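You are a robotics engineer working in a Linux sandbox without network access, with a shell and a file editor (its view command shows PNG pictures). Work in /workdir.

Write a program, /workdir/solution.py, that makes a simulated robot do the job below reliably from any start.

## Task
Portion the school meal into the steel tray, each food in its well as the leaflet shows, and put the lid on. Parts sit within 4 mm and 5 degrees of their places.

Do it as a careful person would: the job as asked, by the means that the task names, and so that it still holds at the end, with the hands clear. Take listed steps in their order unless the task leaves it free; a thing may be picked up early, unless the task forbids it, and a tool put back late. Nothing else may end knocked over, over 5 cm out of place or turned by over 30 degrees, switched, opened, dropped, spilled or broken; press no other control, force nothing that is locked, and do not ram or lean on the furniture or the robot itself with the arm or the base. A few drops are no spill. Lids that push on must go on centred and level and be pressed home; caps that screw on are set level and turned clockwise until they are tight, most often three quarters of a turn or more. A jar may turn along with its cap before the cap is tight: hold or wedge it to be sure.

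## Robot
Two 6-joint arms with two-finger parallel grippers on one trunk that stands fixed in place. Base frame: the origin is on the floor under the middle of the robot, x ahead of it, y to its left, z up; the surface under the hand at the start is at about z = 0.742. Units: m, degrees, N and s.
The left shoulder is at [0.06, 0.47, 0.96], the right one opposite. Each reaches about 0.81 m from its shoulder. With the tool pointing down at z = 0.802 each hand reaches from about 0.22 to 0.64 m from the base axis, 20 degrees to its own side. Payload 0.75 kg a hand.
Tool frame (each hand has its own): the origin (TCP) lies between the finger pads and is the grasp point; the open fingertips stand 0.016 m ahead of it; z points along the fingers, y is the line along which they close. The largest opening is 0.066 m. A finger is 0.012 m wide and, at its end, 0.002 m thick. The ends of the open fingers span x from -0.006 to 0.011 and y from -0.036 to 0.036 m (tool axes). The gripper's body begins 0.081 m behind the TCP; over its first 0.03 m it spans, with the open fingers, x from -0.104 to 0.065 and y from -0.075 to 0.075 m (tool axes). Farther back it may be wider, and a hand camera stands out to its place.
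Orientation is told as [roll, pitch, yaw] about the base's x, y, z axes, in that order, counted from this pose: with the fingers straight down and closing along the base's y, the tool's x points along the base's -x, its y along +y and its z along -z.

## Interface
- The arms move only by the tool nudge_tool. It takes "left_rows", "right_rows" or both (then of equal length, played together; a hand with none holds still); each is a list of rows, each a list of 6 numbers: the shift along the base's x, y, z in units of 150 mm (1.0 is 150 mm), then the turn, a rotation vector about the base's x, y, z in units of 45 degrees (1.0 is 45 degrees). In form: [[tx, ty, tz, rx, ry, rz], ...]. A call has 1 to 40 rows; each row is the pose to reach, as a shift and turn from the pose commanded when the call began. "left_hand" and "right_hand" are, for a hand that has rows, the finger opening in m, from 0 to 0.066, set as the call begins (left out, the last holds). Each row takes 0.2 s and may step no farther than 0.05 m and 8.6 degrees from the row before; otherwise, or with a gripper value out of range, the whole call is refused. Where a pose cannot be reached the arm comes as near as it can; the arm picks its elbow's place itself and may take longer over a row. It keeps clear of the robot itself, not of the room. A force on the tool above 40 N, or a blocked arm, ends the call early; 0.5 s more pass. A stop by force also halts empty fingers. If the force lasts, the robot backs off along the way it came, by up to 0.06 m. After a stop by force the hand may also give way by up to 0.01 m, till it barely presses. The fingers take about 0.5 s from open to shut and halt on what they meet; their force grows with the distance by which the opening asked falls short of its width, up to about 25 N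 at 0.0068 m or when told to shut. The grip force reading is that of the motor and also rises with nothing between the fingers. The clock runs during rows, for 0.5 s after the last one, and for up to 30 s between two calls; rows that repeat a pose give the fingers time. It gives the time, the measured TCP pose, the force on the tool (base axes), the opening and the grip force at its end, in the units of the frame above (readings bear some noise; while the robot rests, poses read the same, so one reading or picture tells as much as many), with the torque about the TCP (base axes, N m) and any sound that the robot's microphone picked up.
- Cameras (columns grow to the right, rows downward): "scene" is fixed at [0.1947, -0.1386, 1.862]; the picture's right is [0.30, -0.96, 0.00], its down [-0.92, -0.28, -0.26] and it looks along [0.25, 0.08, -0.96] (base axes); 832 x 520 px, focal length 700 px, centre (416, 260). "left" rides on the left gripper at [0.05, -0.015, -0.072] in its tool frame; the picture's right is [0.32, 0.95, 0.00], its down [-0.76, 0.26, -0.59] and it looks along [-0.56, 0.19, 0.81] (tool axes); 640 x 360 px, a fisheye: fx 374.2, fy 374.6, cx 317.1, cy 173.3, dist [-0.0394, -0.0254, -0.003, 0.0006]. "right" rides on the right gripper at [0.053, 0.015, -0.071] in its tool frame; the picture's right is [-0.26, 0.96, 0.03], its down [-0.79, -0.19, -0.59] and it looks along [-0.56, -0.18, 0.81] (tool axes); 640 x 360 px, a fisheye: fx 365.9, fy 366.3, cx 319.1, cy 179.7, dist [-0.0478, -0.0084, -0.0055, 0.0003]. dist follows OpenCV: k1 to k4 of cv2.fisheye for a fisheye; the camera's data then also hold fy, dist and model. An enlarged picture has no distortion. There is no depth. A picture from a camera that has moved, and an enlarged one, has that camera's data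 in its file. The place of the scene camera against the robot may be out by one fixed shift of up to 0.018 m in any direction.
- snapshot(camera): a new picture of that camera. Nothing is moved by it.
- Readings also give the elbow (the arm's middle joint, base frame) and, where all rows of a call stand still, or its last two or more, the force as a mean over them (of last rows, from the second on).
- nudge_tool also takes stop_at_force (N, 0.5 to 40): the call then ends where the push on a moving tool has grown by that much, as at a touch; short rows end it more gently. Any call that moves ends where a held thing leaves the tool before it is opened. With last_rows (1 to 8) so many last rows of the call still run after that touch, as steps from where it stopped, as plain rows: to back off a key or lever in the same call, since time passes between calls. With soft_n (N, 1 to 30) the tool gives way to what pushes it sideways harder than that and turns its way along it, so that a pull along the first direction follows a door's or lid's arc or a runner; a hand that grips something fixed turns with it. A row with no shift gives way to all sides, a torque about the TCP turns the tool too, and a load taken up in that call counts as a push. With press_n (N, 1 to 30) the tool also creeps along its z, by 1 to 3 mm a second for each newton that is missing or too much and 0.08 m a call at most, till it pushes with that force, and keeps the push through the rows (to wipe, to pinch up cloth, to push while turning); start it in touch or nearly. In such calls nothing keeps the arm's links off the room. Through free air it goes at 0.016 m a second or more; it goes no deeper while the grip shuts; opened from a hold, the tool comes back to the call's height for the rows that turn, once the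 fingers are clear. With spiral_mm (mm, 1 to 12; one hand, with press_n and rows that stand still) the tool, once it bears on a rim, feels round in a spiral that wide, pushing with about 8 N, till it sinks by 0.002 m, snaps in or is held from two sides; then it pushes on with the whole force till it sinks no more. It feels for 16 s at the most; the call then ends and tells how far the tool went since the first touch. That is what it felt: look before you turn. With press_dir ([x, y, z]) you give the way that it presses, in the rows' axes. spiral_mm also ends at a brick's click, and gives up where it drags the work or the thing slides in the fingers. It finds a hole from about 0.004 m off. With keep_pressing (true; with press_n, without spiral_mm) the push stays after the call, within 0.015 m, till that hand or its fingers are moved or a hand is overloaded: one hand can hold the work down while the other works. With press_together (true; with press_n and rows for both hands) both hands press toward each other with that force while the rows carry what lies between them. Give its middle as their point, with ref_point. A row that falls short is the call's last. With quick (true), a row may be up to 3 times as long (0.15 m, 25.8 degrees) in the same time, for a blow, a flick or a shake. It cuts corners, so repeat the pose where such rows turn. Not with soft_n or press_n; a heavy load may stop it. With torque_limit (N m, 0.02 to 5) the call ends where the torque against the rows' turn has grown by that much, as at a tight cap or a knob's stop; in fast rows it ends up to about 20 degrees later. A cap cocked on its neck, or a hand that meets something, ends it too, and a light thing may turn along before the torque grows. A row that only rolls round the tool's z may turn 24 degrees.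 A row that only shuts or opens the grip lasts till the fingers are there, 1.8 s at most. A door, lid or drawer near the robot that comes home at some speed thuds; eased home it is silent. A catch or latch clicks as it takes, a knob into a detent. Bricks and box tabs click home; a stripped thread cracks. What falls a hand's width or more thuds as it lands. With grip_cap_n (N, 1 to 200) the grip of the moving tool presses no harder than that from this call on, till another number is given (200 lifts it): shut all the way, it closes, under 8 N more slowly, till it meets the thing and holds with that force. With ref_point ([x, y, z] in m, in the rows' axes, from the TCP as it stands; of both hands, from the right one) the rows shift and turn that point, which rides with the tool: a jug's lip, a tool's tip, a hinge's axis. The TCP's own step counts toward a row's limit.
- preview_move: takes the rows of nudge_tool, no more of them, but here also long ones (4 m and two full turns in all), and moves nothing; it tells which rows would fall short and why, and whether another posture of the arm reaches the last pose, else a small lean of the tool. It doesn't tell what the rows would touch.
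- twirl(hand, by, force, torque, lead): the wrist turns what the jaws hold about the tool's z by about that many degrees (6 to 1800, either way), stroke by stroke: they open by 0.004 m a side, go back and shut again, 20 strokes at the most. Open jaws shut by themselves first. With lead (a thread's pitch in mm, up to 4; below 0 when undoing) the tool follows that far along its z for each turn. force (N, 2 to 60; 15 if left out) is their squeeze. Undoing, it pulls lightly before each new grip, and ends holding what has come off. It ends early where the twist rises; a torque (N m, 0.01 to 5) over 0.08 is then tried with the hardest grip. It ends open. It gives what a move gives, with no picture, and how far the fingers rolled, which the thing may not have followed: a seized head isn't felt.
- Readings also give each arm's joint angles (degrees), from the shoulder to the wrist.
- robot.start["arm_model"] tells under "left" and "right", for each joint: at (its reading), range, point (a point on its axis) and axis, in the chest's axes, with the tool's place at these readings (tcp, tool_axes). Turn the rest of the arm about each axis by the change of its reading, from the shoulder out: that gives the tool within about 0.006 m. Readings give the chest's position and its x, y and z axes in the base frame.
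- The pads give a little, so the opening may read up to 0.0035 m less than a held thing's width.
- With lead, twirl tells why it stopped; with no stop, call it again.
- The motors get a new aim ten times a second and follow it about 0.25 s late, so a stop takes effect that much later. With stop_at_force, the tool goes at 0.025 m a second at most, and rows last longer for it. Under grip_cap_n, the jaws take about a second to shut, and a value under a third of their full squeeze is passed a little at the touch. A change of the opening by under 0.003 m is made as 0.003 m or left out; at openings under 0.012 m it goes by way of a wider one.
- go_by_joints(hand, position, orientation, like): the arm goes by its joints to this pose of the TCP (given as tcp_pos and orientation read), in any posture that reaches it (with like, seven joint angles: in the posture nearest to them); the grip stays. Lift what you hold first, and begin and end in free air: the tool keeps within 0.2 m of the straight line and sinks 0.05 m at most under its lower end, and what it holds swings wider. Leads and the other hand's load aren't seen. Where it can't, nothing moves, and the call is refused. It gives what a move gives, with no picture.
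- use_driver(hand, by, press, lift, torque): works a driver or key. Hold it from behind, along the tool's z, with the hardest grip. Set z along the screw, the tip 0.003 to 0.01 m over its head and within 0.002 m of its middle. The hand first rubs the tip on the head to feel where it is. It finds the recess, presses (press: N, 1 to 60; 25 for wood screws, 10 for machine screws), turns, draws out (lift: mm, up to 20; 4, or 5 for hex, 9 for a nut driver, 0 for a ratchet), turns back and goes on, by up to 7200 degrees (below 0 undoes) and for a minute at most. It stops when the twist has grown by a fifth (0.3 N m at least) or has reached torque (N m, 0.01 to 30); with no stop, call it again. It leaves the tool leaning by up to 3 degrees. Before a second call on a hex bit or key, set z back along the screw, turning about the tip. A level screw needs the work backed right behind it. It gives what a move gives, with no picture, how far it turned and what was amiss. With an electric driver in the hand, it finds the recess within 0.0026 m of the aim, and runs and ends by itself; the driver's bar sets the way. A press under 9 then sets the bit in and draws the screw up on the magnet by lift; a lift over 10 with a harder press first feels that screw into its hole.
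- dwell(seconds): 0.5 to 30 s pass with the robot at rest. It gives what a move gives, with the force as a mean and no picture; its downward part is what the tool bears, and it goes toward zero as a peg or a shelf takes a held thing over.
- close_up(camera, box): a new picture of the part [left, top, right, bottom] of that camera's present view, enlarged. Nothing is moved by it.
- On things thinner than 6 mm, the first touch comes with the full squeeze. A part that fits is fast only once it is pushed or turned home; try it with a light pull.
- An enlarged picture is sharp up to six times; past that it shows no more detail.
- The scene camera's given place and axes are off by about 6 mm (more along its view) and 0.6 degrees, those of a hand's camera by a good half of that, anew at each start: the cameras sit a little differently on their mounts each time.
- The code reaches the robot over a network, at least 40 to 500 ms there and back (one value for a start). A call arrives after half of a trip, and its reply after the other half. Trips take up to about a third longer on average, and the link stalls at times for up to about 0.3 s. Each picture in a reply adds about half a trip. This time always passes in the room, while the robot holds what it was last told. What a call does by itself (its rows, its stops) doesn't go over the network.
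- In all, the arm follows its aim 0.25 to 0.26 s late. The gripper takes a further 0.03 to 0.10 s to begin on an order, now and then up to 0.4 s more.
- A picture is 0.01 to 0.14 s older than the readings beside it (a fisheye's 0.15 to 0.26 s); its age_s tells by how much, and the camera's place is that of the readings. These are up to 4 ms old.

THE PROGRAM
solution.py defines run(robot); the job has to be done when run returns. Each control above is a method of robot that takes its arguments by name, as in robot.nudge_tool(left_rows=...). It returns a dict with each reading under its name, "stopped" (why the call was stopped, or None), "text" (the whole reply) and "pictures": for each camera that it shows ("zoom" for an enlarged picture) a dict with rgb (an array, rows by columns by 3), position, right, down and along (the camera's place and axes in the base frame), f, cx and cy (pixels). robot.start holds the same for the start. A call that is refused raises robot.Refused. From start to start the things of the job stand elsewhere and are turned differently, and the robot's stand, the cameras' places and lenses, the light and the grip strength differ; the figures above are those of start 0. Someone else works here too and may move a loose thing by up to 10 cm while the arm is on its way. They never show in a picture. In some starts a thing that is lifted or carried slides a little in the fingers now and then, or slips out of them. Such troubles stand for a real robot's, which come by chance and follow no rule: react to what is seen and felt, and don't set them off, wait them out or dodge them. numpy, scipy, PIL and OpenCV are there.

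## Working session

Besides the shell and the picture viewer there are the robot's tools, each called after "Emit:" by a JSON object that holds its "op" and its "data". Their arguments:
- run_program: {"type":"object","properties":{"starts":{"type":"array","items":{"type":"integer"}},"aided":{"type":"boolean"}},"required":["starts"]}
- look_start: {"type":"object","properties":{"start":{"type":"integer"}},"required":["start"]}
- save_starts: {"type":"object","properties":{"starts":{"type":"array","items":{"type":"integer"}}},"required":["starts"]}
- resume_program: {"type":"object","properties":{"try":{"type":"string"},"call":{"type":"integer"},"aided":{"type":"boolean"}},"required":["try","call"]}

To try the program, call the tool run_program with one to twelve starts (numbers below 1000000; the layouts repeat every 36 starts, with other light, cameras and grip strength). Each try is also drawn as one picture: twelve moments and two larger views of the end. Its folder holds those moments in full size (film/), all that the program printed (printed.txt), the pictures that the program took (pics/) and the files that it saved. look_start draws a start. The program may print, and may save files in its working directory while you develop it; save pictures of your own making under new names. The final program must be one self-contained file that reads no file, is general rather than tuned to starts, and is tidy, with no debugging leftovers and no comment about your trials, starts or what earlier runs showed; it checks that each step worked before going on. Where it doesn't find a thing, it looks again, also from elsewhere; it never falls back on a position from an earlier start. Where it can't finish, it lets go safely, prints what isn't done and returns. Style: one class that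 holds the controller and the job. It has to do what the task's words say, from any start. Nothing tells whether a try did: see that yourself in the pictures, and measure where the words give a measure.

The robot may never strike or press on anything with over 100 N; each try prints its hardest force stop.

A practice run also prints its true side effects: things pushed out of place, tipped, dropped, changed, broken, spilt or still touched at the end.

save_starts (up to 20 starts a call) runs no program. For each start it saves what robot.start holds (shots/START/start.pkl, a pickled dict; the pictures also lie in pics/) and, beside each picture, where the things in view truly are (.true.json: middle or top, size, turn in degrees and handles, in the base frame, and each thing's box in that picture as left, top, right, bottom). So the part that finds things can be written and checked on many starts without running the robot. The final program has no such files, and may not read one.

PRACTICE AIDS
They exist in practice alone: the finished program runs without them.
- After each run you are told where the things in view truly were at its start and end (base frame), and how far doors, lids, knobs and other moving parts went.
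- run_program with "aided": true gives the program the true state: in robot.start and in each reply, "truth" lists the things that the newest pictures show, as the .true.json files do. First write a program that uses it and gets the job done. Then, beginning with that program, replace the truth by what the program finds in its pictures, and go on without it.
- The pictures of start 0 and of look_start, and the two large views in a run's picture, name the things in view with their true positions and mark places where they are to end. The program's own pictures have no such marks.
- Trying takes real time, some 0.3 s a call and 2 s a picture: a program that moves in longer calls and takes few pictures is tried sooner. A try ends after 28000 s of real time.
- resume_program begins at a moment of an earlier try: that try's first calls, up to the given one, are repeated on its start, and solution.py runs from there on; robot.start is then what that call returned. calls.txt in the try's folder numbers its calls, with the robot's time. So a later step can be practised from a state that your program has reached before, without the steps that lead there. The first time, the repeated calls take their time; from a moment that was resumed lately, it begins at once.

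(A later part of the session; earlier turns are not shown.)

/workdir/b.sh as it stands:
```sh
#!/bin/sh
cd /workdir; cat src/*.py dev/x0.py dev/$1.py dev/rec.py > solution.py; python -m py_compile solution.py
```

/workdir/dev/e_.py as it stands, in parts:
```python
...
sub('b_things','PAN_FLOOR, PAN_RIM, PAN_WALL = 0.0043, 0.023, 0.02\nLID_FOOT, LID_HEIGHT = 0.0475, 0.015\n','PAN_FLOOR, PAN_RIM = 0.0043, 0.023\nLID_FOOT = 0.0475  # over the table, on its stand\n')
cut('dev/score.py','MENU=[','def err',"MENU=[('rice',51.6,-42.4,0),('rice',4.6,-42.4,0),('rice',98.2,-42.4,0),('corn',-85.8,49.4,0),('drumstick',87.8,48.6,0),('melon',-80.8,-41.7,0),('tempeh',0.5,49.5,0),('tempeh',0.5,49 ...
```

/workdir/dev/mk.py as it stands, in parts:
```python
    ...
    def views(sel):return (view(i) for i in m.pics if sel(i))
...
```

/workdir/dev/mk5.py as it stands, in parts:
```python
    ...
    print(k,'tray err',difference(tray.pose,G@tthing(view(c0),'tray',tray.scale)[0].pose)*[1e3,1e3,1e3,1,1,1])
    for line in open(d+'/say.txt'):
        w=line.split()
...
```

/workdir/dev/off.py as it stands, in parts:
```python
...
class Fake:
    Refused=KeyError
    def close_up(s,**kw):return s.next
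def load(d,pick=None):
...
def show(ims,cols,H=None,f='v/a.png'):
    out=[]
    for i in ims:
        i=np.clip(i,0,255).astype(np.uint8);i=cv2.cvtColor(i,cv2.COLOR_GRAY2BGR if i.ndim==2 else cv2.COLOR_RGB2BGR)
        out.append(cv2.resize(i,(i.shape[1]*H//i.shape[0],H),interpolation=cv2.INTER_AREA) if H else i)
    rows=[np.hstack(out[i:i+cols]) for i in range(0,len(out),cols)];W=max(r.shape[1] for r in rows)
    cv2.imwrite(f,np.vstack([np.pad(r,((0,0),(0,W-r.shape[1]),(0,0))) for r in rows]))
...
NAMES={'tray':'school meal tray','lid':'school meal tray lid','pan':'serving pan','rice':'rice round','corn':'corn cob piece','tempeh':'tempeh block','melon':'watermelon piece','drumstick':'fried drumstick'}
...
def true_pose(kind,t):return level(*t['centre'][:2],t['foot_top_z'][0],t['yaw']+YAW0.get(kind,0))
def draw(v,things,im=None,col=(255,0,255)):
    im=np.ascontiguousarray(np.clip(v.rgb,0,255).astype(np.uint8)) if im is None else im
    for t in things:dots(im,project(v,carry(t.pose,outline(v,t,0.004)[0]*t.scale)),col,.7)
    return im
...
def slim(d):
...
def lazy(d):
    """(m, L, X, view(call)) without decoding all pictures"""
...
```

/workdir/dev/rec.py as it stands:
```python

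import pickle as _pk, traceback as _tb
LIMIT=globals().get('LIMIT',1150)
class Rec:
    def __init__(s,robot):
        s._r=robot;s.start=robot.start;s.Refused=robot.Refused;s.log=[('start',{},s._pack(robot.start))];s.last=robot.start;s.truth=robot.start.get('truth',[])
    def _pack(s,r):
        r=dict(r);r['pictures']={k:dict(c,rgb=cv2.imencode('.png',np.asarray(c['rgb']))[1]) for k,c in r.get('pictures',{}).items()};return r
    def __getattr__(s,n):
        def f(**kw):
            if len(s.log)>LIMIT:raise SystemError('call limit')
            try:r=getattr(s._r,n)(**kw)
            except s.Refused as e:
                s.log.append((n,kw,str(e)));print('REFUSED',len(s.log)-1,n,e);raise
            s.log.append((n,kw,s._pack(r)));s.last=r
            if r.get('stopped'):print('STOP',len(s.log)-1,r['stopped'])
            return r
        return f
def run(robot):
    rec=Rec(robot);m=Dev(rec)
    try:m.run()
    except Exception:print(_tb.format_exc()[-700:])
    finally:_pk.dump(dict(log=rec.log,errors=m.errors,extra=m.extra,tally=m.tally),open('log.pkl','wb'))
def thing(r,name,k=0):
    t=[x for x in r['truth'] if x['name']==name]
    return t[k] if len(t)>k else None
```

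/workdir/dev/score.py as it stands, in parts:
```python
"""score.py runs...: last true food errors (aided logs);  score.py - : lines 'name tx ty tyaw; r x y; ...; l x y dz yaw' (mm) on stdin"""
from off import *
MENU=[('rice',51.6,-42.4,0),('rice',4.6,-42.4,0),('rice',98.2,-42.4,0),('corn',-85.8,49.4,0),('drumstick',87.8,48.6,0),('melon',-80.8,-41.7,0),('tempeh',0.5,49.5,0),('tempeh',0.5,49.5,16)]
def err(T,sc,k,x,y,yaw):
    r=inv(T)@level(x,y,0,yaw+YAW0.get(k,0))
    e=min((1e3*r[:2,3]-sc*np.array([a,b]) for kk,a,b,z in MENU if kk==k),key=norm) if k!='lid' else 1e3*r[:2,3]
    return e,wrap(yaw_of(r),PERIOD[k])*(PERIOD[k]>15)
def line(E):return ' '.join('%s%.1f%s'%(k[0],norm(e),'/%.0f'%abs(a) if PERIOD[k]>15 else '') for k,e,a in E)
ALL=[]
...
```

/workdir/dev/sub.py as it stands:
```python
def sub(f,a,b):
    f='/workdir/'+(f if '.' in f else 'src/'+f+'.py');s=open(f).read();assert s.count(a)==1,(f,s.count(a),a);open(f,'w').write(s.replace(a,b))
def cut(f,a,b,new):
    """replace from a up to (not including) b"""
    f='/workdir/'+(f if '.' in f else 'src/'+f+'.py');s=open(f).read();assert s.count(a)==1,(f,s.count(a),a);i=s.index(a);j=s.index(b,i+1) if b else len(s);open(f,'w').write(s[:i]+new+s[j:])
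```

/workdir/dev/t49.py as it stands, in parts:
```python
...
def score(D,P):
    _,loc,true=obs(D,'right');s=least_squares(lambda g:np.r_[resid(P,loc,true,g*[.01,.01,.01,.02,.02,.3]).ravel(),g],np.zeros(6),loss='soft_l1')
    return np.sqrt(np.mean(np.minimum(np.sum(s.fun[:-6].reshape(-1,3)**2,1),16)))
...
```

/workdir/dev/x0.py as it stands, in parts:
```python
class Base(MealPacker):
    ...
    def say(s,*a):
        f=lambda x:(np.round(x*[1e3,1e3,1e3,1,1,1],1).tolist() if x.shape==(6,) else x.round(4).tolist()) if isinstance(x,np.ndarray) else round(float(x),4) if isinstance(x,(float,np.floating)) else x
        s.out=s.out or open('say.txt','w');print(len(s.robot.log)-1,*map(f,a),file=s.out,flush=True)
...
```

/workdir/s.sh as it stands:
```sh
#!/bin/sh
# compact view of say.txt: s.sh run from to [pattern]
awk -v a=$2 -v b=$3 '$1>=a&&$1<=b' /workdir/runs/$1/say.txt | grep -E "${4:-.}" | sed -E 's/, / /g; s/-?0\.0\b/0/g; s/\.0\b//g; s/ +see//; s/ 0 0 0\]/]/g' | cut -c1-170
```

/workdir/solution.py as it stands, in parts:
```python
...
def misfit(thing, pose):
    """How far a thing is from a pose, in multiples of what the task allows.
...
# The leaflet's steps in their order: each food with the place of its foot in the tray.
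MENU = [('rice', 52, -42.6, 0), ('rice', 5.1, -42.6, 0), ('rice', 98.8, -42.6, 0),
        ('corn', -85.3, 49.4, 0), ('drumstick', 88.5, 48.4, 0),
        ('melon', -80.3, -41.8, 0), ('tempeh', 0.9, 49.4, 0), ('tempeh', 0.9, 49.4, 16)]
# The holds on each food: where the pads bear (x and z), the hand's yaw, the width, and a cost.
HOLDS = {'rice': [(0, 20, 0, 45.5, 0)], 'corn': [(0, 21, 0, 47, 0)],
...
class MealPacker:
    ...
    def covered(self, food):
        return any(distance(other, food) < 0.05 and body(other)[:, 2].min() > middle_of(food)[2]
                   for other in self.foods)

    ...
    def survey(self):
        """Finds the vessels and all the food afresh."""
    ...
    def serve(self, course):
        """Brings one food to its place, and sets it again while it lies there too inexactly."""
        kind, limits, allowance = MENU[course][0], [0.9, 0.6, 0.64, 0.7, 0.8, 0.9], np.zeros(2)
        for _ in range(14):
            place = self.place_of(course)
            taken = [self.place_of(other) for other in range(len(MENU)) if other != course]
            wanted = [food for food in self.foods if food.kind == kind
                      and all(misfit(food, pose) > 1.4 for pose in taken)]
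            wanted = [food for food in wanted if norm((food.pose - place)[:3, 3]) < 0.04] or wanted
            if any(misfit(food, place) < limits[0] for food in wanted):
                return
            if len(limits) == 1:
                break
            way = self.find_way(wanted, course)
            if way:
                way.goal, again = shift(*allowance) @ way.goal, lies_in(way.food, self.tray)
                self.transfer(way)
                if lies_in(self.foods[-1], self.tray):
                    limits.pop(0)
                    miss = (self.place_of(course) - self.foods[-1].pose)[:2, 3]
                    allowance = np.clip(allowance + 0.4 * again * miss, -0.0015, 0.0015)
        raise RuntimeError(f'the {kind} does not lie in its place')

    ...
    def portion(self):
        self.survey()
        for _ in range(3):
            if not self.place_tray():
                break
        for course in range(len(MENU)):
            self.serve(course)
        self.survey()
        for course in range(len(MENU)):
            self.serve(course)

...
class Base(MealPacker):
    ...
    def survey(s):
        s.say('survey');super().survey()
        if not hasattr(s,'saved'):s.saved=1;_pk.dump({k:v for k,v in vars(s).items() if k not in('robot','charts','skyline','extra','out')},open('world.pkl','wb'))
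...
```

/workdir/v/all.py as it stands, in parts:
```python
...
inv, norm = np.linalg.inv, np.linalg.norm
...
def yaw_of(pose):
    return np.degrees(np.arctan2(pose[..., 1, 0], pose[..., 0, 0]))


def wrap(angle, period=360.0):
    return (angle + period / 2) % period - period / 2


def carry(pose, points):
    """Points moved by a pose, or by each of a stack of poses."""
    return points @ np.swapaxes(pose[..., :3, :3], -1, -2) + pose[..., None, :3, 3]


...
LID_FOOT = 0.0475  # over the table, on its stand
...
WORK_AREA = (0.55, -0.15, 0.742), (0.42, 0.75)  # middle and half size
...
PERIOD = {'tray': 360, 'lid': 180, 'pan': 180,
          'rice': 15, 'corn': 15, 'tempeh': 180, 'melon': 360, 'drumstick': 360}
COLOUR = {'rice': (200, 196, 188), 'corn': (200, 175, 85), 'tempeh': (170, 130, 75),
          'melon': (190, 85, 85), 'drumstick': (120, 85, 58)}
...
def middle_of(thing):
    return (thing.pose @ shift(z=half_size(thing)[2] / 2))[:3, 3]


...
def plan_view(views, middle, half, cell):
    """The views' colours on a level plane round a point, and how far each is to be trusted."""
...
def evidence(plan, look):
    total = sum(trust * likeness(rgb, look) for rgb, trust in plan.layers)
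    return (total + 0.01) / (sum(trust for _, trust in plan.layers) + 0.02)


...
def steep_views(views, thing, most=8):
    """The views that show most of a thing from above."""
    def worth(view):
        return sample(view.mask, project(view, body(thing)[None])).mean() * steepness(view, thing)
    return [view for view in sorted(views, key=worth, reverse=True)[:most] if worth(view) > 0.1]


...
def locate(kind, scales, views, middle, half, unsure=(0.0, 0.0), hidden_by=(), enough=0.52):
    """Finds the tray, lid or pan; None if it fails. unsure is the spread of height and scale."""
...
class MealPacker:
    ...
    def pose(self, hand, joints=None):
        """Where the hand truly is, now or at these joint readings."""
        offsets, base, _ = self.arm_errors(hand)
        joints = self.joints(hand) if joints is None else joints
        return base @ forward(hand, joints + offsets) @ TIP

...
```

View /workdir/runs/043_start510/film.png

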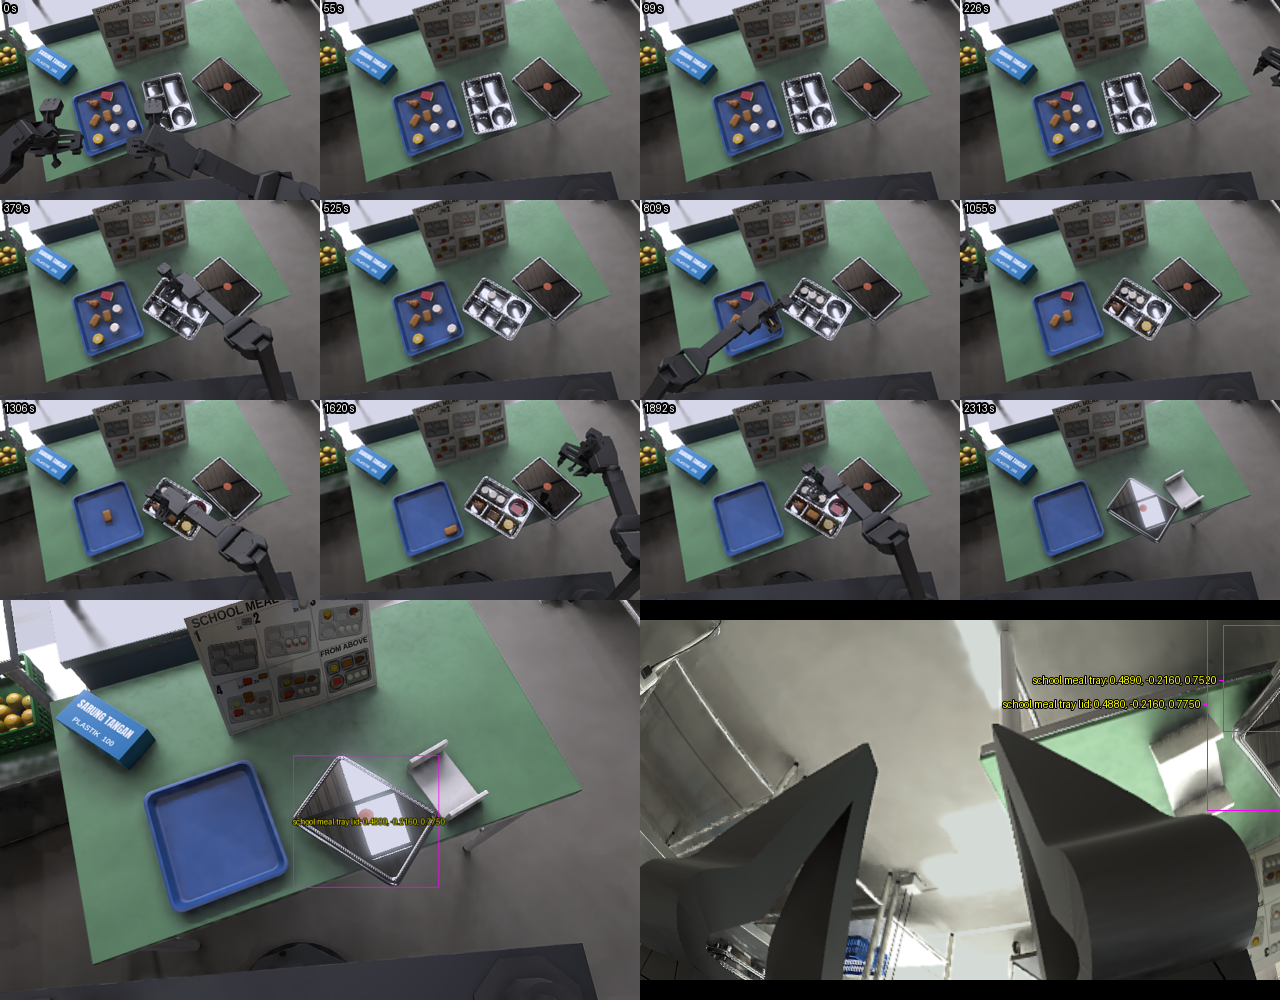

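```bash
cd /workdir && cat > dev/t84.py <<'E'
"""per in-tray transfer: settle error, then last measured & true error in tray axes"""
from off import *
exec(open('dev/score.py').read().split('def line')[0].split('import *')[1].replace('MENU','REF'))
for d in sys.argv[1:]:
    D=slim(d);L=D['log'];X=[(c,SimpleNamespace(**a),SimpleNamespace(**b)) for c,a,b in D['extra']]
    S=[l.split() for l in open(d+'/say.txt')];T=[(int(l[0]),l) for l in S if l[1] in('==','survey','under')];print(d)
    for (c,l),(c2,_) in zip(T,T[1:]):
        if l[1]!='==':continue
        dn=[q for q in S if q[1]=='down' and c<int(q[0])<=c2]
        if not dn:continue
        k=l[2];x=[q for q in X if int(dn[0][0])<q[0]<=c2];tr=[q for q in x if q[1].kind=='tray'];f=[q for q in x if q[1].kind==k]
        if not tr or not f:continue
        cc,g,s=f[-1];P=tr[0][2].pose;me=1e3*(inv(P)@s.pose)[:2,3];me=min((me-s.scale*np.array([a,b]) for kk,a,b,z in MENU if kk==k),key=norm)
        tt=[q for i in range(cc,cc-8,-1) if not isinstance(L[i][2],str) for q in L[i][2]['truth'] if q['name']==NAMES['tray']][0]
        t=min([q for q in L[cc][2]['truth'] if q['name']==NAMES[k]],key=lambda q:norm(q['centre']-middle_of(s)))
        e,a=err(true_pose('tray',tt),tt['size'][1]/.285,k,*t['centre'][:2],t['yaw'])
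        print(c,k[:4],l[3][0],'c%.0f'%float(l[4]),'ln',l[6],'meas',me.round(1),'%.0f'%wrap(yaw_of(inv(P)@s.pose),PERIOD[k]) if PERIOD[k]>15 else '','true',e.round(1),'%.0f'%a if PERIOD[k]>15 else '')
E
cd dev; python t84.py runs/043_start510 runs/043_start512
```

```text
runs/043_start510
101 rice r c2 ln 12 meas [-2.5  1.9]  true [-1.6  1.8] 
127 rice r c0 ln 0 meas [ 1.4 -0.6]  true [ 2.3 -1.6] 
184 rice r c1 ln 6 meas [0.2 0.1]  true [ 1.1 -0.1] 
237 rice r c2 ln 12 meas [-1.2 -0.5]  true [-0.5 -1.2] 
317 corn r c5 ln 12 meas [-0.4  1.9]  true [0.4 1.4] 
385 drum r c30 ln 6 meas [-0.4  0.1] 1 true [-0.6 -1.4] 1
441 melo r c5 ln 12 meas [-1.7  0.5] -0 true [-1.3 -0.3] 0
498 temp r c17 ln 12 meas [-2.   2.7] -1 true [-1.5  1.9] -1
525 temp r c12 ln 6 meas [2.9 0.6] 3 true [5.3 1.8] -5
568 temp r c17 ln 6 meas [-0.4  2.8] -0 true [0.5 0.9] 0
613 temp r c12 ln 6 meas [-2.9  1. ] -2 true [-2.4 -0.1] -2
687 temp r c2 ln 12 meas [-0.8 -0.3] -1 true [-1.2 -1.7] -1
757 rice r c3 ln 0 meas [-0.3  6.6]  true [1.  4.9] 
789 rice r c3 ln 6 meas [0.  0.1]  true [ 1.8 -0.9] 
816 rice r c5 ln 12 meas [-2.7  1.5]  true [-2.   1.2] 
846 rice r c2 ln 12 meas [-1.4  1.6]  true [-0.6  1.1] 
runs/043_start512
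82 rice r c4 ln 18 meas [-0.7  2.1]  true [-0.5  1.8] 
113 rice r c12 ln 30 meas [ 0.8 -0.2]  true [ 0.2 -0.4] 
184 rice r c2 ln 12 meas [-1.8  1.7]  true [-2.   1.3] 
222 rice r c1 ln 0 meas [-1.1  0.3]  true [-1.4 -0. ] 
272 corn r c5 ln 12 meas [-0.4 -1.3]  true [ 0.5 -0.5] 
327 drum r c38 ln 19 meas [-0.1 -1.3] -1 true [-0.4 -2. ] -1
393 melo r c12 ln 18 meas [-2.8 -2.7] 6 true [-1.7 -4.5] 6
427 melo r c4 ln 0 meas [-0.5  0.7] 0 true [ 0.7 -1.1] 0
480 temp r c27 ln 12 meas [-1.1  3.1] -1 true [-1.4  2.4] -1
516 temp r c12 ln 6 meas [-0.7  2.2] 1 true [-0.8  1.1] 2
582 temp r c5 ln 12 meas [-1.2  0.2] -1 true [-1.5 -0.8] -1
```

```bash
cd /workdir && cat > dev/t85.py <<'E'
"""true moves of served foods (tray axes) that are not their own transfer"""
from off import *
exec(open('dev/score.py').read().split('def line')[0].split('import *')[1].replace('MENU','REF'))
for d in sys.argv[1:]:
    L=slim(d)['log'];S=[l.split() for l in open(d+'/say.txt')];T=[(int(l[0]),l[2] if l[1]=='==' else l[1]) for l in S if l[1] in('==','survey','under','slide','press','pushed','out')];last={};o=[]
    for i,(n,kw,r) in enumerate(L):
        if n!='close_up':continue
        t=[x for x in r['truth'] if x['name']==NAMES['tray']]
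        if not t:continue
        P=true_pose('tray',t[0]);sc=t[0]['size'][1]/.285
        for j,(k,a,b,z) in enumerate(REF):
            for x in r['truth']:
                if x['name']==NAMES[k]:
                    e=1e3*carry(inv(P),np.array(x['centre']))[0]-sc*np.array([a,b,z+12])
                    if norm(e[:2])<12 and (abs(e[2])<6 or k!='tempeh' and e[2]<15):
                        now=([q for c,q in T if c<i]or['-'])[-1]
                        if j in last and now!=k and norm(e[:2]-last[j])>1.7:o.append('%d %s during %s %s>%s'%(i,k,now,last[j].round(1),e[:2].round(1)));last[j]=e[:2]
                        if j not in last or now==k:last[j]=e[:2]
    print(d[5:],*o,sep='\n   ')
E
cd dev; python t85.py $(cd ..; ls -d runs/039* runs/040* runs/042* runs/043*); cd ..; ./s.sh 043_start510 735 790 'rice|tray|down|shut'
```

```text
039_start290
   470 rice during drumstick [-1.5  1.3]>[-1.3 -0.9]
039_start295
   727 rice during out [-3.9 -0.3]>[-1.6 -0.1]
   791 drumstick during press [-1.9 -1.4]>[-0.9  0.4]
039_start297
   562 rice during tempeh [ 1.1 -0.2]>[2.5 1.4]
   562 rice during tempeh [-0.7  1.2]>[0.7 2.2]
   718 rice during under [0.7 2.2]>[-0.7  1.2]
   726 melon during under [-0.1  0.5]>[-0.2  2.7]
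   741 corn during out [2.  1.1]>[0.6 2.5]
039_start302
   546 corn during under [0.5 0.4]>[-1.3 -0.5]
   567 corn during out [-1.3 -0.5]>[-0.   1.2]
039_start305
039_start314
   954 corn during press [ 2.8 -0.6]>[ 2.1 -2.4]
   954 melon during press [-1.1  0.5]>[-1.6 -1.8]
040_start299
040_start301
040_start303
   340 corn during drumstick [-1.1 -1.5]>[-0.2  0. ]
   390 rice during melon [ 0.9 -0.3]>[1.6 1.5]
   390 corn during melon [-0.2  0. ]>[-1.1 -1.5]
   403 rice during melon [1.6 1.5]>[ 0.9 -0.3]
   403 corn during melon [-1.1 -1.5]>[-0.2  0. ]
   416 corn during melon [-0.2  0. ]>[-1.1 -1.5]
040_start304
   423 rice during survey [-0.1 -1.1]>[0.1 1.4]
   423 corn during survey [ 1.3 -1. ]>[ 0.6 -2.5]
   834 rice during slide [-0.3 -1.6]>[ 1.5 -0.9]
   834 corn during slide [ 0.6 -2.5]>[ 2.7 -1.5]
   883 corn during slide [ 2.7 -1.5]>[3.4 0. ]
   883 drumstick during slide [ 3.7 -5.4]>[ 5.  -6.8]
   900 rice during slide [0.1 1.4]>[ 0.5 -0.8]
   917 rice during slide [ 1.4 -1.3]>[1.3 0.9]
   917 rice during slide [ 1.5 -0.9]>[-0.1  0.3]
   917 corn during slide [3.4 0. ]>[1.5 0.5]
040_start316
   728 drumstick during tempeh [ 1.7 -0.5]>[-0.5  0.7]
   728 melon during tempeh [-0.7  0.9]>[-1.4 -0.9]
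040_start318
   308 rice during drumstick [-0.6 -1.9]>[-0.7  0.3]
042_start12
   367 corn during drumstick [0.9 0.2]>[ 0.8 -1.9]
042_start2
042_start27
   388 rice during drumstick [-0.5  2.1]>[-0.5 -0.3]
   388 corn during drumstick [-1.7 -1.2]>[-0.2 -0.5]
   455 drumstick during melon [-0.1 -2.7]>[-0.9 -1.1]
   471 rice during melon [-0.5 -0.3]>[0.2 1.4]
   563 corn during tempeh [-0.2 -0.5]>[-1.7 -1.2]
   581 corn during tempeh [-1.7 -1.2]>[-0.2  0.1]
   724 rice during under [0.2 1.4]>[-0.5 -0.3]
042_start299
   647 melon during tempeh [1.2 0.5]>[1.7 2.5]
   865 rice during press [ 0.8 -0.6]>[-0.5  0.7]
   865 drumstick during press [ 0.  -3.3]>[-0.8 -1.7]
042_start35
042_start400
   477 rice during drumstick [-0.5 -0.1]>[0.4 1.4]
   819 melon during press [ 1.6 -0.2]>[-0.1  1.3]
   839 rice during press [0.4 1.4]>[-1.  -0.3]
   839 corn during press [-0.2 -0.6]>[0.9 1.5]
043_start2
043_start507
043_start510
   543 rice during tempeh [-0.5 -1.2]>[0.7 1.9]
   543 rice during tempeh [ 1.1 -0.1]>[2.2 2.4]
   543 rice during tempeh [-0.   0.3]>[0.6 3.4]
   543 melon during tempeh [-1.3 -0.3]>[0.2 1.6]
   545 drumstick during tempeh [-0.6 -1.4]>[ 1.  -2.2]
   564 rice during tempeh [0.6 3.4]>[1.4 1.5]
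   586 rice during tempeh [0.7 1.9]>[2.4 4.8]
   586 rice during tempeh [2.2 2.4]>[4.6 5.2]
   586 rice during tempeh [1.4 1.5]>[2.9 6.3]
   609 corn during tempeh [0.4 1.4]>[ 0.8 -0.8]
   930 drumstick during under [ 1.  -2.2]>[ 2.2 -3.8]
   936 corn during under [ 0.8 -0.8]>[1.1 1.4]
   936 tempeh during under [-1.2 -1.7]>[ 0.4 -1.1]
043_start512
043_start514
   282 corn during drumstick [-2.  -1.9]>[-1.1  0.1]
   391 rice during tempeh [-0.8 -0.7]>[-2.9  0.2]
   391 rice during tempeh [1.6 0.1]>[-0.4  0.1]
   523 rice during under [-0.4  0.1]>[0.3 1.8]
043_start522
   407 rice during melon [-1.4 -1.3]>[-1.5  0.6]
   407 corn during melon [ 0.4 -0.4]>[-0.9 -2.5]
   491 corn during tempeh [-0.9 -2.5]>[ 0.2 -0. ]
   491 melon during tempeh [-0.9 -1.5]>[-0.4  0.6]
   633 corn during under [ 0.2 -0. ]>[ 0.3 -1.9]
   633 melon during under [-0.4  0.6]>[ 0.1 -1.8]
743 tray m0.73 s1.00 [0 -0.6 -0.4 0 0 0.1] err [0 0.6 0.4 0 0 -0.6]
744 rice m0.78 s1.00 [-2.8 5.7 0] err [1.8 0.2 -0.5]
745 rice m0.83 s1.00 [-2.9 5.5 0] err [1.1 0 -0.5]
746 rice m0.75 s1.00 [-1.9 5.6 0] err [1.5 0.2 -0.5]
752 tray m0.71 s0.94 [-0.2 0.2 -0.6 0 0 0.1] err [0.2 0.4 0.6 0 0 -0.7]
753 rice m0.80 s2.00 [-2.8 5.8 0] err [1.8 0.1 -0.5]
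754 rice m0.83 s2.00 [-3 5.7 0] err [1.2 -0.1 -0.5]
755 rice m0.78 s1.88 [-1.9 5.7 0] err [1.4 0.1 -0.5]
757 == rice right 3.1379 lean 0
759 rice m0.91 s1.00 [1.6 1.1 -0.6] err [0.2 -1 0.1]
765 shut 0.0441 0.0402 5.3 [0.2 -0.8 -0.4 -0.1 0.1 -0.2]
766 rice m0.91 s0.62 [-0.4 -0.6 -0.2] err [0.2 -0.5 0.1]
769 tray m0.82 s1.00 [-0.2 1.2 -0.1 0 0 -0.4] err [0.2 -0.6 0.1 0 0 -0.2]
770 rice m0.92 s0.69 [0.3 -0.2 -0.3 0.2 -0.2 0] err [0 -0.3 0.6 1 0 0]
777 down [-0.2 -0.2 -0.3 -0.2 0.2 0.1]
783 tray m0.75 s1.00 [-0.1 0 -0.4] err [0.1 0.6 0.4 0 0 -0.6]
784 rice m0.72 s1.00 [-2.4 -2.2 0] err [1.7 0 -0.5]
785 rice m0.83 s0.96 [-0.2 0 0] err [1.8 0.1 -0.5]
786 rice m0.78 s0.84 [-1.6 -0.7 0] err [1.4 0.3 -0.5]
788 tray m0.69 s0.95 [-0.1 0 -0.6 0 0 0.1] err [0.3 0.6 0.6 0 0 -0.7]
789 rice m0.78 s2.00 [-2.4 -2.1 0] err [1.7 -0.1 -0.5]
789 == rice right 3.436 lean 6
```

```bash
cd /workdir/dev && python - <<'E'
s=open('t84.py').read()
s=s.replace(';print(d)','').replace('for d in sys','A=[]\nfor d in sys')
s=s[:s.index('        print(c,k[:4]')]+'''        A.append((d,k,*me,wrap(yaw_of(inv(P)@s.pose),PERIOD[k])*(PERIOD[k]>15),*e,a))
for k in COLOUR:
    M=np.array([a[2:] for a in A if a[1]==k and norm(a[2:4])<6 and norm(a[5:7])<7]);D=M[:,3:]-M[:,:3]
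    print(k,len(M),'meas',M[:,:3].mean(0),M[:,:3].std(0),'true-meas',D.mean(0),D.std(0),'over2.4: %.2f'%np.mean(norm(M[:,:2],axis=1)>2.4))
for d in sys.argv[1:]:
    M=np.array([a[2:] for a in A if a[0]==d and norm(a[2:4])<6 and norm(a[5:7])<7]);print(d[14:],(M[:,3:5]-M[:,:2]).mean(0).round(1) if len(M) else '',end='; ')
'''
open('t86.py','w').write(s)
E
python t86.py $(cd ..; ls -d runs/039* runs/040* runs/042* runs/043*)
```

```text
rice 100 meas [-0.08  0.18  0.  ] [1.55 1.34 0.  ] true-meas [ 0.24 -0.16  0.  ] [0.57 0.65 0.  ] over2.4: 0.28
corn 23 meas [ 0.45 -0.19  0.  ] [1.04 0.98 0.  ] true-meas [ 0.07 -0.19  0.  ] [0.92 0.57 0.  ] over2.4: 0.00
tempeh 50 meas [-0.05  0.67 -0.72] [1.24 1.08 1.01] true-meas [-0.24 -0.31 -0.3 ] [0.96 0.59 1.31] over2.4: 0.16
melon 27 meas [-1.02 -0.21  1.06] [1.03 1.29 1.53] true-meas [ 0.42 -0.65  0.13] [0.69 0.8  0.59] over2.4: 0.15
drumstick 30 meas [-0.25  0.49 -0.07] [1.04 1.64 1.25] true-meas [-0.46 -0.42  0.37] [0.84 0.87 0.56] over2.4: 0.23
290 [ 0.5 -0.3]; 295 [-0.6 -0.4]; 297 [0.3 0.2]; 302 [ 0.5 -0.5]; 305 [-0.7 -0.1]; 314 [ 0.5 -0.2]; 299 [ 0.5 -0.5]; 301 [-0.9  0.4]; 303 [-0.4 -0.4]; 304 [ 0.6 -0.5]; 316 [-0.1 -0.3]; 318 [ 0.3 -0.9]; 12 [-0.8  0.1]; 2 [0.3 0.1]; 27 [-0.3  0.3]; 299 [ 0.5 -0.6]; 35 [ 0.3 -0.3]; 400 [-0.1 -0.7]; 2 [ 0.5 -0.7]; 507 [0.1 0.1]; 510 [ 0.8 -0.7]; 512 [ 0.1 -0.7]; 514 [-0.5 -0.1]; 522 [ 0.2 -0.5]; 
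```

```bash
cd /workdir/dev && cat > e_.py <<'E'
from sub import *
cut('c_plan',"MENU = [","# The holds","""MENU = [('rice', 51.8, -42.4, 0), ('rice', 4.9, -42.4, 0), ('rice', 98.6, -42.4, 0),
        ('corn', -85.4, 49.6, 0), ('drumstick', 88.8, 48.8, 0),
        ('melon', -80.4, -41.3, 0), ('tempeh', 1.1, 49.6, 0), ('tempeh', 1.1, 49.6, 16)]
""")
cut('h_run','''        """Brings one food to its place''','''        for _ in range(14)''','''        """Brings one food to its place, and sets it again while it lies there too inexactly.

        Tells whether it already lay right."""
        kind, limits, allowance = MENU[course][0], [0.8, 0.6, 0.64, 0.7, 0.8, 0.9], np.zeros(2)
''')
sub('h_run','for _ in range(14)','for moves in range(14)')
sub('h_run','''            if any(misfit(food, place) < limits[0] for food in wanted):
                return
''','''            if any(misfit(food, place) < limits[-1 if self.covered(food) else 0] for food in wanted):
                return moves == 0
'''.replace("limits[-1 if self.covered(food) else 0]","(1 if self.covered(food) else limits[0])").replace(" for food in wanted):","\n                   for food in wanted):"))
sub('h_run','''        self.survey()
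        for course in range(len(MENU)):
            self.serve(course)

''','''        for _ in range(3):  # setting one food right may have stirred another
            self.survey()
            if all([self.serve(course) for course in range(len(MENU))]):
                break

''')
E
python e_.py; cd ..; sed -i 's/LIMIT.,1150/LIMIT'"'"',1600/' dev/rec.py; ./b.sh x5; grep -n "LIMIT=" solution.py; cat > q.sh <<'E'
#!/bin/sh
cd /workdir/dev; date; python score.py $(cd ..; ls -d runs/$1*) | grep start; cd ..
for d in runs/$1*; do echo ${d#runs/} $(grep -c ' == ' $d/say.txt) transfers $(grep -c pushed $d/say.txt) pushes $(grep -c ' slide ' $d/say.txt) slides $(grep -c survey $d/say.txt) surveys $(grep -E ' (out|home) ' $d/say.txt | sed -E 's/^[0-9]+ //; s/ tray.*//; s/,//g; s/ -?0.0//g'); grep -E 'TROUBLE' $d/say.txt | cut -c1-100; done
E
chmod +x q.sh
```

```text
2038:LIMIT=globals().get('LIMIT',1600)
```

Emit:
{"op": "run_program", "data": {"starts": [523,524,526,527,528,535], "aided": true}}

```text
start 523: the program ran to its end; ended at 1811 s after 688 calls; force stops 0; side effects: none; picture: runs/044_start523/film.png
truly, at the start (base frame, m): school meal tray middle [0.541, -0.209, 0.769], turned -47.0 degrees; rice round middle [0.328, 0.229, 0.769], turned -174.0 degrees; rice round middle [0.336, 0.134, 0.769], turned -119.0 degrees; rice round middle [0.375, 0.032, 0.769], turned -111.0 degrees; tempeh block middle [0.428, 0.264, 0.759], turned -126.0 degrees; tempeh block middle [0.448, 0.179, 0.759], turned 22.0 degrees; fried drumstick middle [0.511, 0.24, 0.766], turned 80.0 degrees; corn cob piece middle [0.452, 0.098, 0.768], turned 92.0 degrees; watermelon piece middle [0.555, 0.164, 0.762], turned -43.0 degrees; school meal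 tray lid middle [0.53, -0.501, 0.801], turned 96.0 degrees; serving pan middle [0.453, 0.163, 0.758], turned -72.0 degrees; serving glove box middle [0.777, 0.328, 0.777], turned -60.0 degrees
truly, at the end (base frame, m): school meal tray middle [0.525, -0.226, 0.769], turned -47.0 degrees; rice round middle [0.624, -0.192, 0.768], turned 163.0 degrees; rice round middle [0.559, -0.253, 0.768], turned -135.0 degrees; rice round middle [0.592, -0.222, 0.768], turned -141.0 degrees; tempeh block middle [0.495, -0.187, 0.775], turned -139.0 degrees; tempeh block middle [0.492, -0.188, 0.758], turned -139.0 degrees; fried drumstick middle [0.556, -0.131, 0.765], turned 45.0 degrees; corn cob piece middle [0.43, -0.246, 0.767], turned 28.0 degrees; watermelon piece middle [0.494, -0.31, 0.762], turned -48.0 degrees; school meal tray lid middle [0.523, -0.225, 0.793], turned 133.0 degrees
The meal is packed.

start 524: the program ran to its end; ended at 1673 s after 681 calls; force stops 0; side effects: none; picture: runs/044_start524/film.png
truly, at the start (base frame, m): school meal tray middle [0.49, -0.168, 0.765], turned 89.0 degrees; rice round middle [0.371, 0.207, 0.765], turned -120.0 degrees; rice round middle [0.392, 0.094, 0.765], turned -92.0 degrees; rice round middle [0.484, 0.051, 0.765], turned -108.0 degrees; tempeh block middle [0.473, 0.212, 0.755], turned 8.0 degrees; tempeh block middle [0.46, 0.114, 0.755], turned -101.0 degrees; fried drumstick middle [0.548, 0.168, 0.762], turned -53.0 degrees; corn cob piece middle [0.394, 0.036, 0.764], turned -72.0 degrees; watermelon piece middle [0.572, 0.07, 0.758], turned -67.0 degrees; school meal tray lid middle [0.521, -0.461, 0.798], turned -127.0 degrees; serving pan middle [0.477, 0.118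, 0.754], turned -85.0 degrees
truly, at the end (base frame, m): school meal tray middle [0.487, -0.174, 0.765], turned 90.0 degrees; rice round middle [0.39, -0.132, 0.764], turned 149.0 degrees; rice round middle [0.435, -0.131, 0.764], turned 62.0 degrees; tempeh block middle [0.487, -0.224, 0.771], turned 180.0 degrees; tempeh block middle [0.487, -0.224, 0.754], turned 180.0 degrees; fried drumstick middle [0.401, -0.222, 0.761], turned 178.0 degrees; corn cob piece middle [0.574, -0.222, 0.763], turned -104.0 degrees; watermelon piece middle [0.569, -0.131, 0.758], turned 92.0 degrees; school meal tray lid middle [0.487, -0.176, 0.789], turned -90.0 degrees
The meal is packed.

start 526: the program ran to its end; ended at 1920 s after 820 calls; force stops 0; side effects: none; picture: runs/044_start526/film.png
truly, at the start (base frame, m): school meal tray middle [0.479, -0.237, 0.772], turned -74.0 degrees; rice round middle [0.31, 0.208, 0.772], turned 122.0 degrees; rice round middle [0.335, 0.153, 0.772], turned -167.0 degrees; rice round middle [0.314, 0.055, 0.772], turned 142.0 degrees; tempeh block middle [0.398, 0.247, 0.762], turned -40.0 degrees; tempeh block middle [0.398, 0.176, 0.762], turned 108.0 degrees; fried drumstick middle [0.489, 0.197, 0.769], turned -32.0 degrees; corn cob piece middle [0.389, 0.082, 0.771], turned -58.0 degrees; watermelon piece middle [0.488, 0.129, 0.765], turned 5.0 degrees; school meal tray lid middle [0.514, -0.441, 0.805], turned 175.0 degrees; serving pan middle [0.408, 0.156, 0.761], turned -86.0 degrees
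truly, at the end (base frame, m): school meal tray middle [0.386, -0.199, 0.772], turned -95.0 degrees; rice round middle [0.484, -0.25, 0.771], turned -151.0 degrees; rice round middle [0.388, -0.24, 0.771], turned -74.0 degrees; rice round middle [0.434, -0.246, 0.771], turned 142.0 degrees; tempeh block middle [0.392, -0.147, 0.761], turned -7.0 degrees; tempeh block middle [0.392, -0.148, 0.777], turned 174.0 degrees; fried drumstick middle [0.48, -0.155, 0.768], turned -4.0 degrees; corn cob piece middle [0.305, -0.142, 0.77], turned -62.0 degrees; watermelon piece middle [0.301, -0.232, 0.764], turned -95.0 degrees; school meal tray lid middle [0.385, -0.199, 0.796], turned -95.0 degrees
The meal is packed.

start 527: the program ran to its end; ended at 1772 s after 638 calls; force stops 0; side effects: none; picture: runs/044_start527/film.png
truly, at the start (base frame, m): school meal tray middle [0.432, -0.182, 0.757], turned -64.0 degrees; rice round middle [0.296, 0.248, 0.757], turned -95.0 degrees; rice round middle [0.292, 0.145, 0.757], turned 73.0 degrees; rice round middle [0.295, 0.08, 0.757], turned 54.0 degrees; tempeh block middle [0.392, 0.208, 0.747], turned -78.0 degrees; tempeh block middle [0.377, 0.124, 0.747], turned 40.0 degrees; fried drumstick middle [0.508, 0.075, 0.753], turned 31.0 degrees; corn cob piece middle [0.365, 0.057, 0.756], turned 146.0 degrees; watermelon piece middle [0.49, 0.179, 0.75], turned -41.0 degrees; school meal tray lid middle [0.412, -0.503, 0.788], turned -22.0 degrees; serving pan middle [0.395, 0.147, 0.746], turned -93.0 degrees
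truly, at the end (base frame, m): school meal tray middle [0.432, -0.188, 0.757], turned -35.0 degrees; rice round middle [0.52, -0.132, 0.756], turned -148.0 degrees; rice round middle [0.467, -0.207, 0.756], turned -150.0 degrees; rice round middle [0.493, -0.169, 0.756], turned 27.0 degrees; tempeh block middle [0.394, -0.159, 0.746], turned -126.0 degrees; tempeh block middle [0.393, -0.159, 0.762], turned -125.0 degrees; fried drumstick middle [0.441, -0.09, 0.753], turned 54.0 degrees; corn cob piece middle [0.345, -0.228, 0.755], turned 92.0 degrees; watermelon piece middle [0.42, -0.274, 0.749], turned -35.0 degrees; school meal tray lid middle [0.431, -0.187, 0.78], turned -35.0 degrees; lid stand middle [0.407, -0.517, 0.761], turned -76.0 degrees
The meal is packed.

start 528: the program ran to its end; ended at 2465 s after 920 calls; force stops 0; side effects: none; picture: runs/044_start528/film.png
truly, at the start (base frame, m): school meal tray middle [0.54, -0.181, 0.757], turned 106.0 degrees; rice round middle [0.37, 0.198, 0.757], turned -141.0 degrees; rice round middle [0.37, 0.119, 0.757], turned 103.0 degrees; rice round middle [0.36, 0.059, 0.757], turned -51.0 degrees; tempeh block middle [0.432, 0.234, 0.747], turned -54.0 degrees; tempeh block middle [0.448, 0.121, 0.747], turned 54.0 degrees; fried drumstick middle [0.549, 0.2, 0.753], turned 12.0 degrees; corn cob piece middle [0.465, 0.057, 0.756], turned 120.0 degrees; watermelon piece middle [0.544, 0.114, 0.75], turned -144.0 degrees; school meal tray lid middle [0.532, -0.438, 0.789], turned -71.0 degrees; serving pan middle [0.451, 0.14, 0.745], turned -88.0 degrees
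truly, at the end (base frame, m): school meal tray middle [0.507, -0.186, 0.757], turned 117.0 degrees; rice round middle [0.401, -0.192, 0.756], turned 180.0 degrees; rice round middle [0.484, -0.15, 0.756], turned 67.0 degrees; rice round middle [0.442, -0.17, 0.756], turned -52.0 degrees; tempeh block middle [0.53, -0.231, 0.746], turned -154.0 degrees; tempeh block middle [0.528, -0.23, 0.763], turned 26.0 degrees; fried drumstick middle [0.451, -0.271, 0.753], turned -154.0 degrees; corn cob piece middle [0.606, -0.193, 0.755], turned 100.0 degrees; watermelon piece middle [0.561, -0.111, 0.75], turned 119.0 degrees; school meal tray lid middle [0.508, -0.187, 0.781], turned -63.0 degrees
Trouble: the pan is no longer where it was
The meal is packed.

start 535: the program ran to its end; ended at 359 s after 150 calls; force stops 0; side effects: none; picture: runs/044_start535/film.png
truly, at the start (base frame, m): school meal tray middle [0.509, -0.186, 0.766], turned -169.0 degrees; rice round middle [0.415, 0.223, 0.766], turned -152.0 degrees; rice round middle [0.48, 0.07, 0.766], turned -82.0 degrees; rice round middle [0.389, 0.069, 0.766], turned -71.0 degrees; tempeh block middle [0.478, 0.244, 0.755], turned -134.0 degrees; tempeh block middle [0.506, 0.156, 0.755], turned 33.0 degrees; fried drumstick middle [0.564, 0.126, 0.762], turned 87.0 degrees; corn cob piece middle [0.395, 0.143, 0.765], turned 56.0 degrees; watermelon piece middle [0.579, 0.202, 0.759], turned -20.0 degrees; school meal tray lid middle [0.491, -0.477, 0.799], turned 99.0 degrees; serving pan middle [0.498, 0.154, 0.754], turned -92.0 degrees
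truly, at the end (base frame, m): school meal tray middle [0.509, -0.186, 0.766], turned -169.0 degrees; rice round middle [0.415, 0.223, 0.766], turned -152.0 degrees; rice round middle [0.48, 0.07, 0.766], turned -82.0 degrees; rice round middle [0.389, 0.069, 0.766], turned -71.0 degrees; tempeh block middle [0.478, 0.244, 0.755], turned -134.0 degrees; tempeh block middle [0.506, 0.156, 0.755], turned 33.0 degrees; fried drumstick middle [0.564, 0.126, 0.762], turned 87.0 degrees; corn cob piece middle [0.395, 0.143, 0.765], turned 56.0 degrees; watermelon piece middle [0.579, 0.202, 0.759], turned -20.0 degrees; school meal tray lid middle [0.491, -0.477, 0.799], turned 99.0 degrees
Trouble: tray, lid and pan were not all found
Trouble: tray, lid and pan were not all found
Trouble: tray, lid and pan were not all found
Not done: portioning the food, putting the lid on
```

```bash
/workdir/q.sh 044
```

```text
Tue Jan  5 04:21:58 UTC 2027
044_start523 r1.7 r2.1 r1.1 c2.2 t4.2/2 t1.8/2 m1.0/1 d0.6/2 l2.2/0
044_start524 r1.3 r0.7 r1.7 c1.8 t0.7/0 t0.7/0 m1.8/2 d1.9/2 l2.0/0
044_start526 r2.9 r2.4 r0.3 c1.1 t2.5/2 t1.7/1 m1.9/0 d3.1/1 l1.0/0
044_start527 r2.1 r1.2 r1.9 c0.8 t1.5/1 t1.3/0 m0.7/0 d2.4/1 l1.4/0
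044_start528 r1.1 r0.5 r1.7 c1.9 t1.2/1 t1.1/1 m1.5/2 d1.8/1 l1.4/0
044_start535 r425.1 r269.1 r279.1 c275.9 t428.5/55 t337.0/68 m340.1/149 d390.4/166 l291.6/88
044_start523 16 transfers 0 pushes 0 slides 2 surveys out [-0.0 1.4 39.3] home [-0.8 2.1 39.3]
044_start524 14 transfers 1 pushes 0 slides 2 surveys out [-1.0 42.5 2.0 -1.0] home [0.0 2.0 39.5]
044_start526 18 transfers 0 pushes 1 slides 3 surveys out [-1.0 -0.1 39.6] home [-1.0 -0.1 39.6]
044_start527 14 transfers 0 pushes 2 slides 2 surveys out [0.2 1.4 37.9] home [0.2 1.4 37.9]
044_start528 20 transfers 0 pushes 1 slides 3 surveys out [0.9 1.8 39.6] home [-0.4 1.3 39.6]
392 TROUBLE RuntimeError('the pan is no longer where it was') [('portion', 1936), ('serve', 1899), (
044_start535 0 transfers 0 pushes 0 slides 0 surveys
50 TROUBLE RuntimeError('tray, lid and pan were not all found') [('set_up', 1870), ('find_vessels', 
100 TROUBLE RuntimeError('tray, lid and pan were not all found') [('set_up', 1870), ('find_vessels',
150 TROUBLE RuntimeError('tray, lid and pan were not all found') [('set_up', 1870), ('find_vessels',
```

```bash
cd /workdir/dev; python t84.py runs/044_start523 | tail -5; python t85.py runs/044_start523; cd ..; ./s.sh 044_start528 380 392 'pan|slide'; cat > dev/t87.py <<'E'
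from off import *
m,L,X,view=lazy(sys.argv[1]);views=[view(i) for i in m.pics[:24]]
print(m.gain,views[0].pose[:3,3])
(x,y,z),half=WORK_AREA;middle=np.array([x,y,z]);unsure=.01
lid = locate('lid', [1], views, middle + [0, 0, LID_FOOT], half, (unsure + 0.002, 0.03),enough=0)
pan = locate('pan', [0.95, 1.04], views, middle, half, (unsure, 0.04),enough=0)
tray = locate('tray', [lid.scale], views, middle, half, (unsure, 0.02), [lid],enough=0)
for t in(lid,pan,tray):print(t.kind,middle_of(t)*1e3,yaw_of(t),t.scale,t.match,t.seen)
plan=plan_view(views,middle+[0,0,.04],half,.004)
show([255*evidence(plan,k)[::-1,::-1] for k in('steel','blue','dark')]+[draw(v,[lid,pan,tray]) for v in steep_views(views,tray)[:2]+steep_views(views,lid)[:1]],3,300)
E
cd dev; python t87.py runs/044_start535
```

```text
304 drum r c60 ln 13 meas [-1.   0.1] 2 true [-0.8  0.2] 2
367 melo r c5 ln 12 meas [-2.7 -1.1] 0 true [-1.4 -1.2] 1
409 melo r c3 ln 0 meas [-1.   1.2] -1 true [-0.  1.] -1
459 temp r c9 ln 6 meas [-0.1  0.8] -1 true [1.2 0.7] -1
514 temp r c2 ln 12 meas [ 2.1 -0.3] -1 true [3.3 0.1] -1
044_start523
   489 rice during tempeh [-1.6 -0.7]>[-0.8  1. ]
   624 rice during under [-0.8  1. ]>[-2.3 -0. ]
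382 pan m0.71 s0.89 [-0.3 9.2 1.1 0 0 0.2] err [3.6 -7.9 0.1 0 0 -0.3]
392 TROUBLE RuntimeError('the pan is no longer where it was') [('portion' 1936) ('serve' 1899) ('transfer' 1486) ('carry_over' 1457) ('confirm' 1201)]
{'left': array([0.98, 0.94, 1.1 ]), 'right': array([0.96, 0.95, 1.1 ]), 'scene': array([0.98, 0.95, 1.1 ], dtype=float32)} [ 0.2  -0.33  2.12]Traceback (most recent call last):
  File "/workdir/dev/t87.py", line 8, in <module>
    for t in(lid,pan,tray):print(t.kind,middle_of(t)*1e3,yaw_of(t),t.scale,t.match,t.seen)
                                                         ~~~~~~^^^
  File "/workdir/v/all.py", line 49, in yaw_of
    return np.degrees(np.arctan2(pose[..., 1, 0], pose[..., 0, 0]))
                                 ~~~~^^^^^^^^^^^
TypeError: 'types.SimpleNamespace' object is not subscriptable
```

View /workdir/v/a.png

```text
The path /workdir/v/a.png does not exist. Please provide a valid path.
```

```bash
cd /workdir/dev; sed -i 's/yaw_of(t),/yaw_of(t.pose),/' t87.py; python t87.py runs/044_start535
```

```text
{'left': array([0.98, 0.94, 1.1 ]), 'right': array([0.96, 0.95, 1.1 ]), 'scene': array([0.98, 0.95, 1.1 ], dtype=float32)} [ 0.2  -0.33  2.12]
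lid [ 485.41 -480.45  797.98] 8.568900104941857 1.0113410125390423 0.7610186092066601 6.38125
pan [498.26 150.79 752.71] 177.22117193354865 0.9414054696400619 1.0 7.233532934131737
tray [ 506.55 -189.58  764.03] -78.99653528232658 1.013212977921506 0.8254793630159246 7.468446601941747
```

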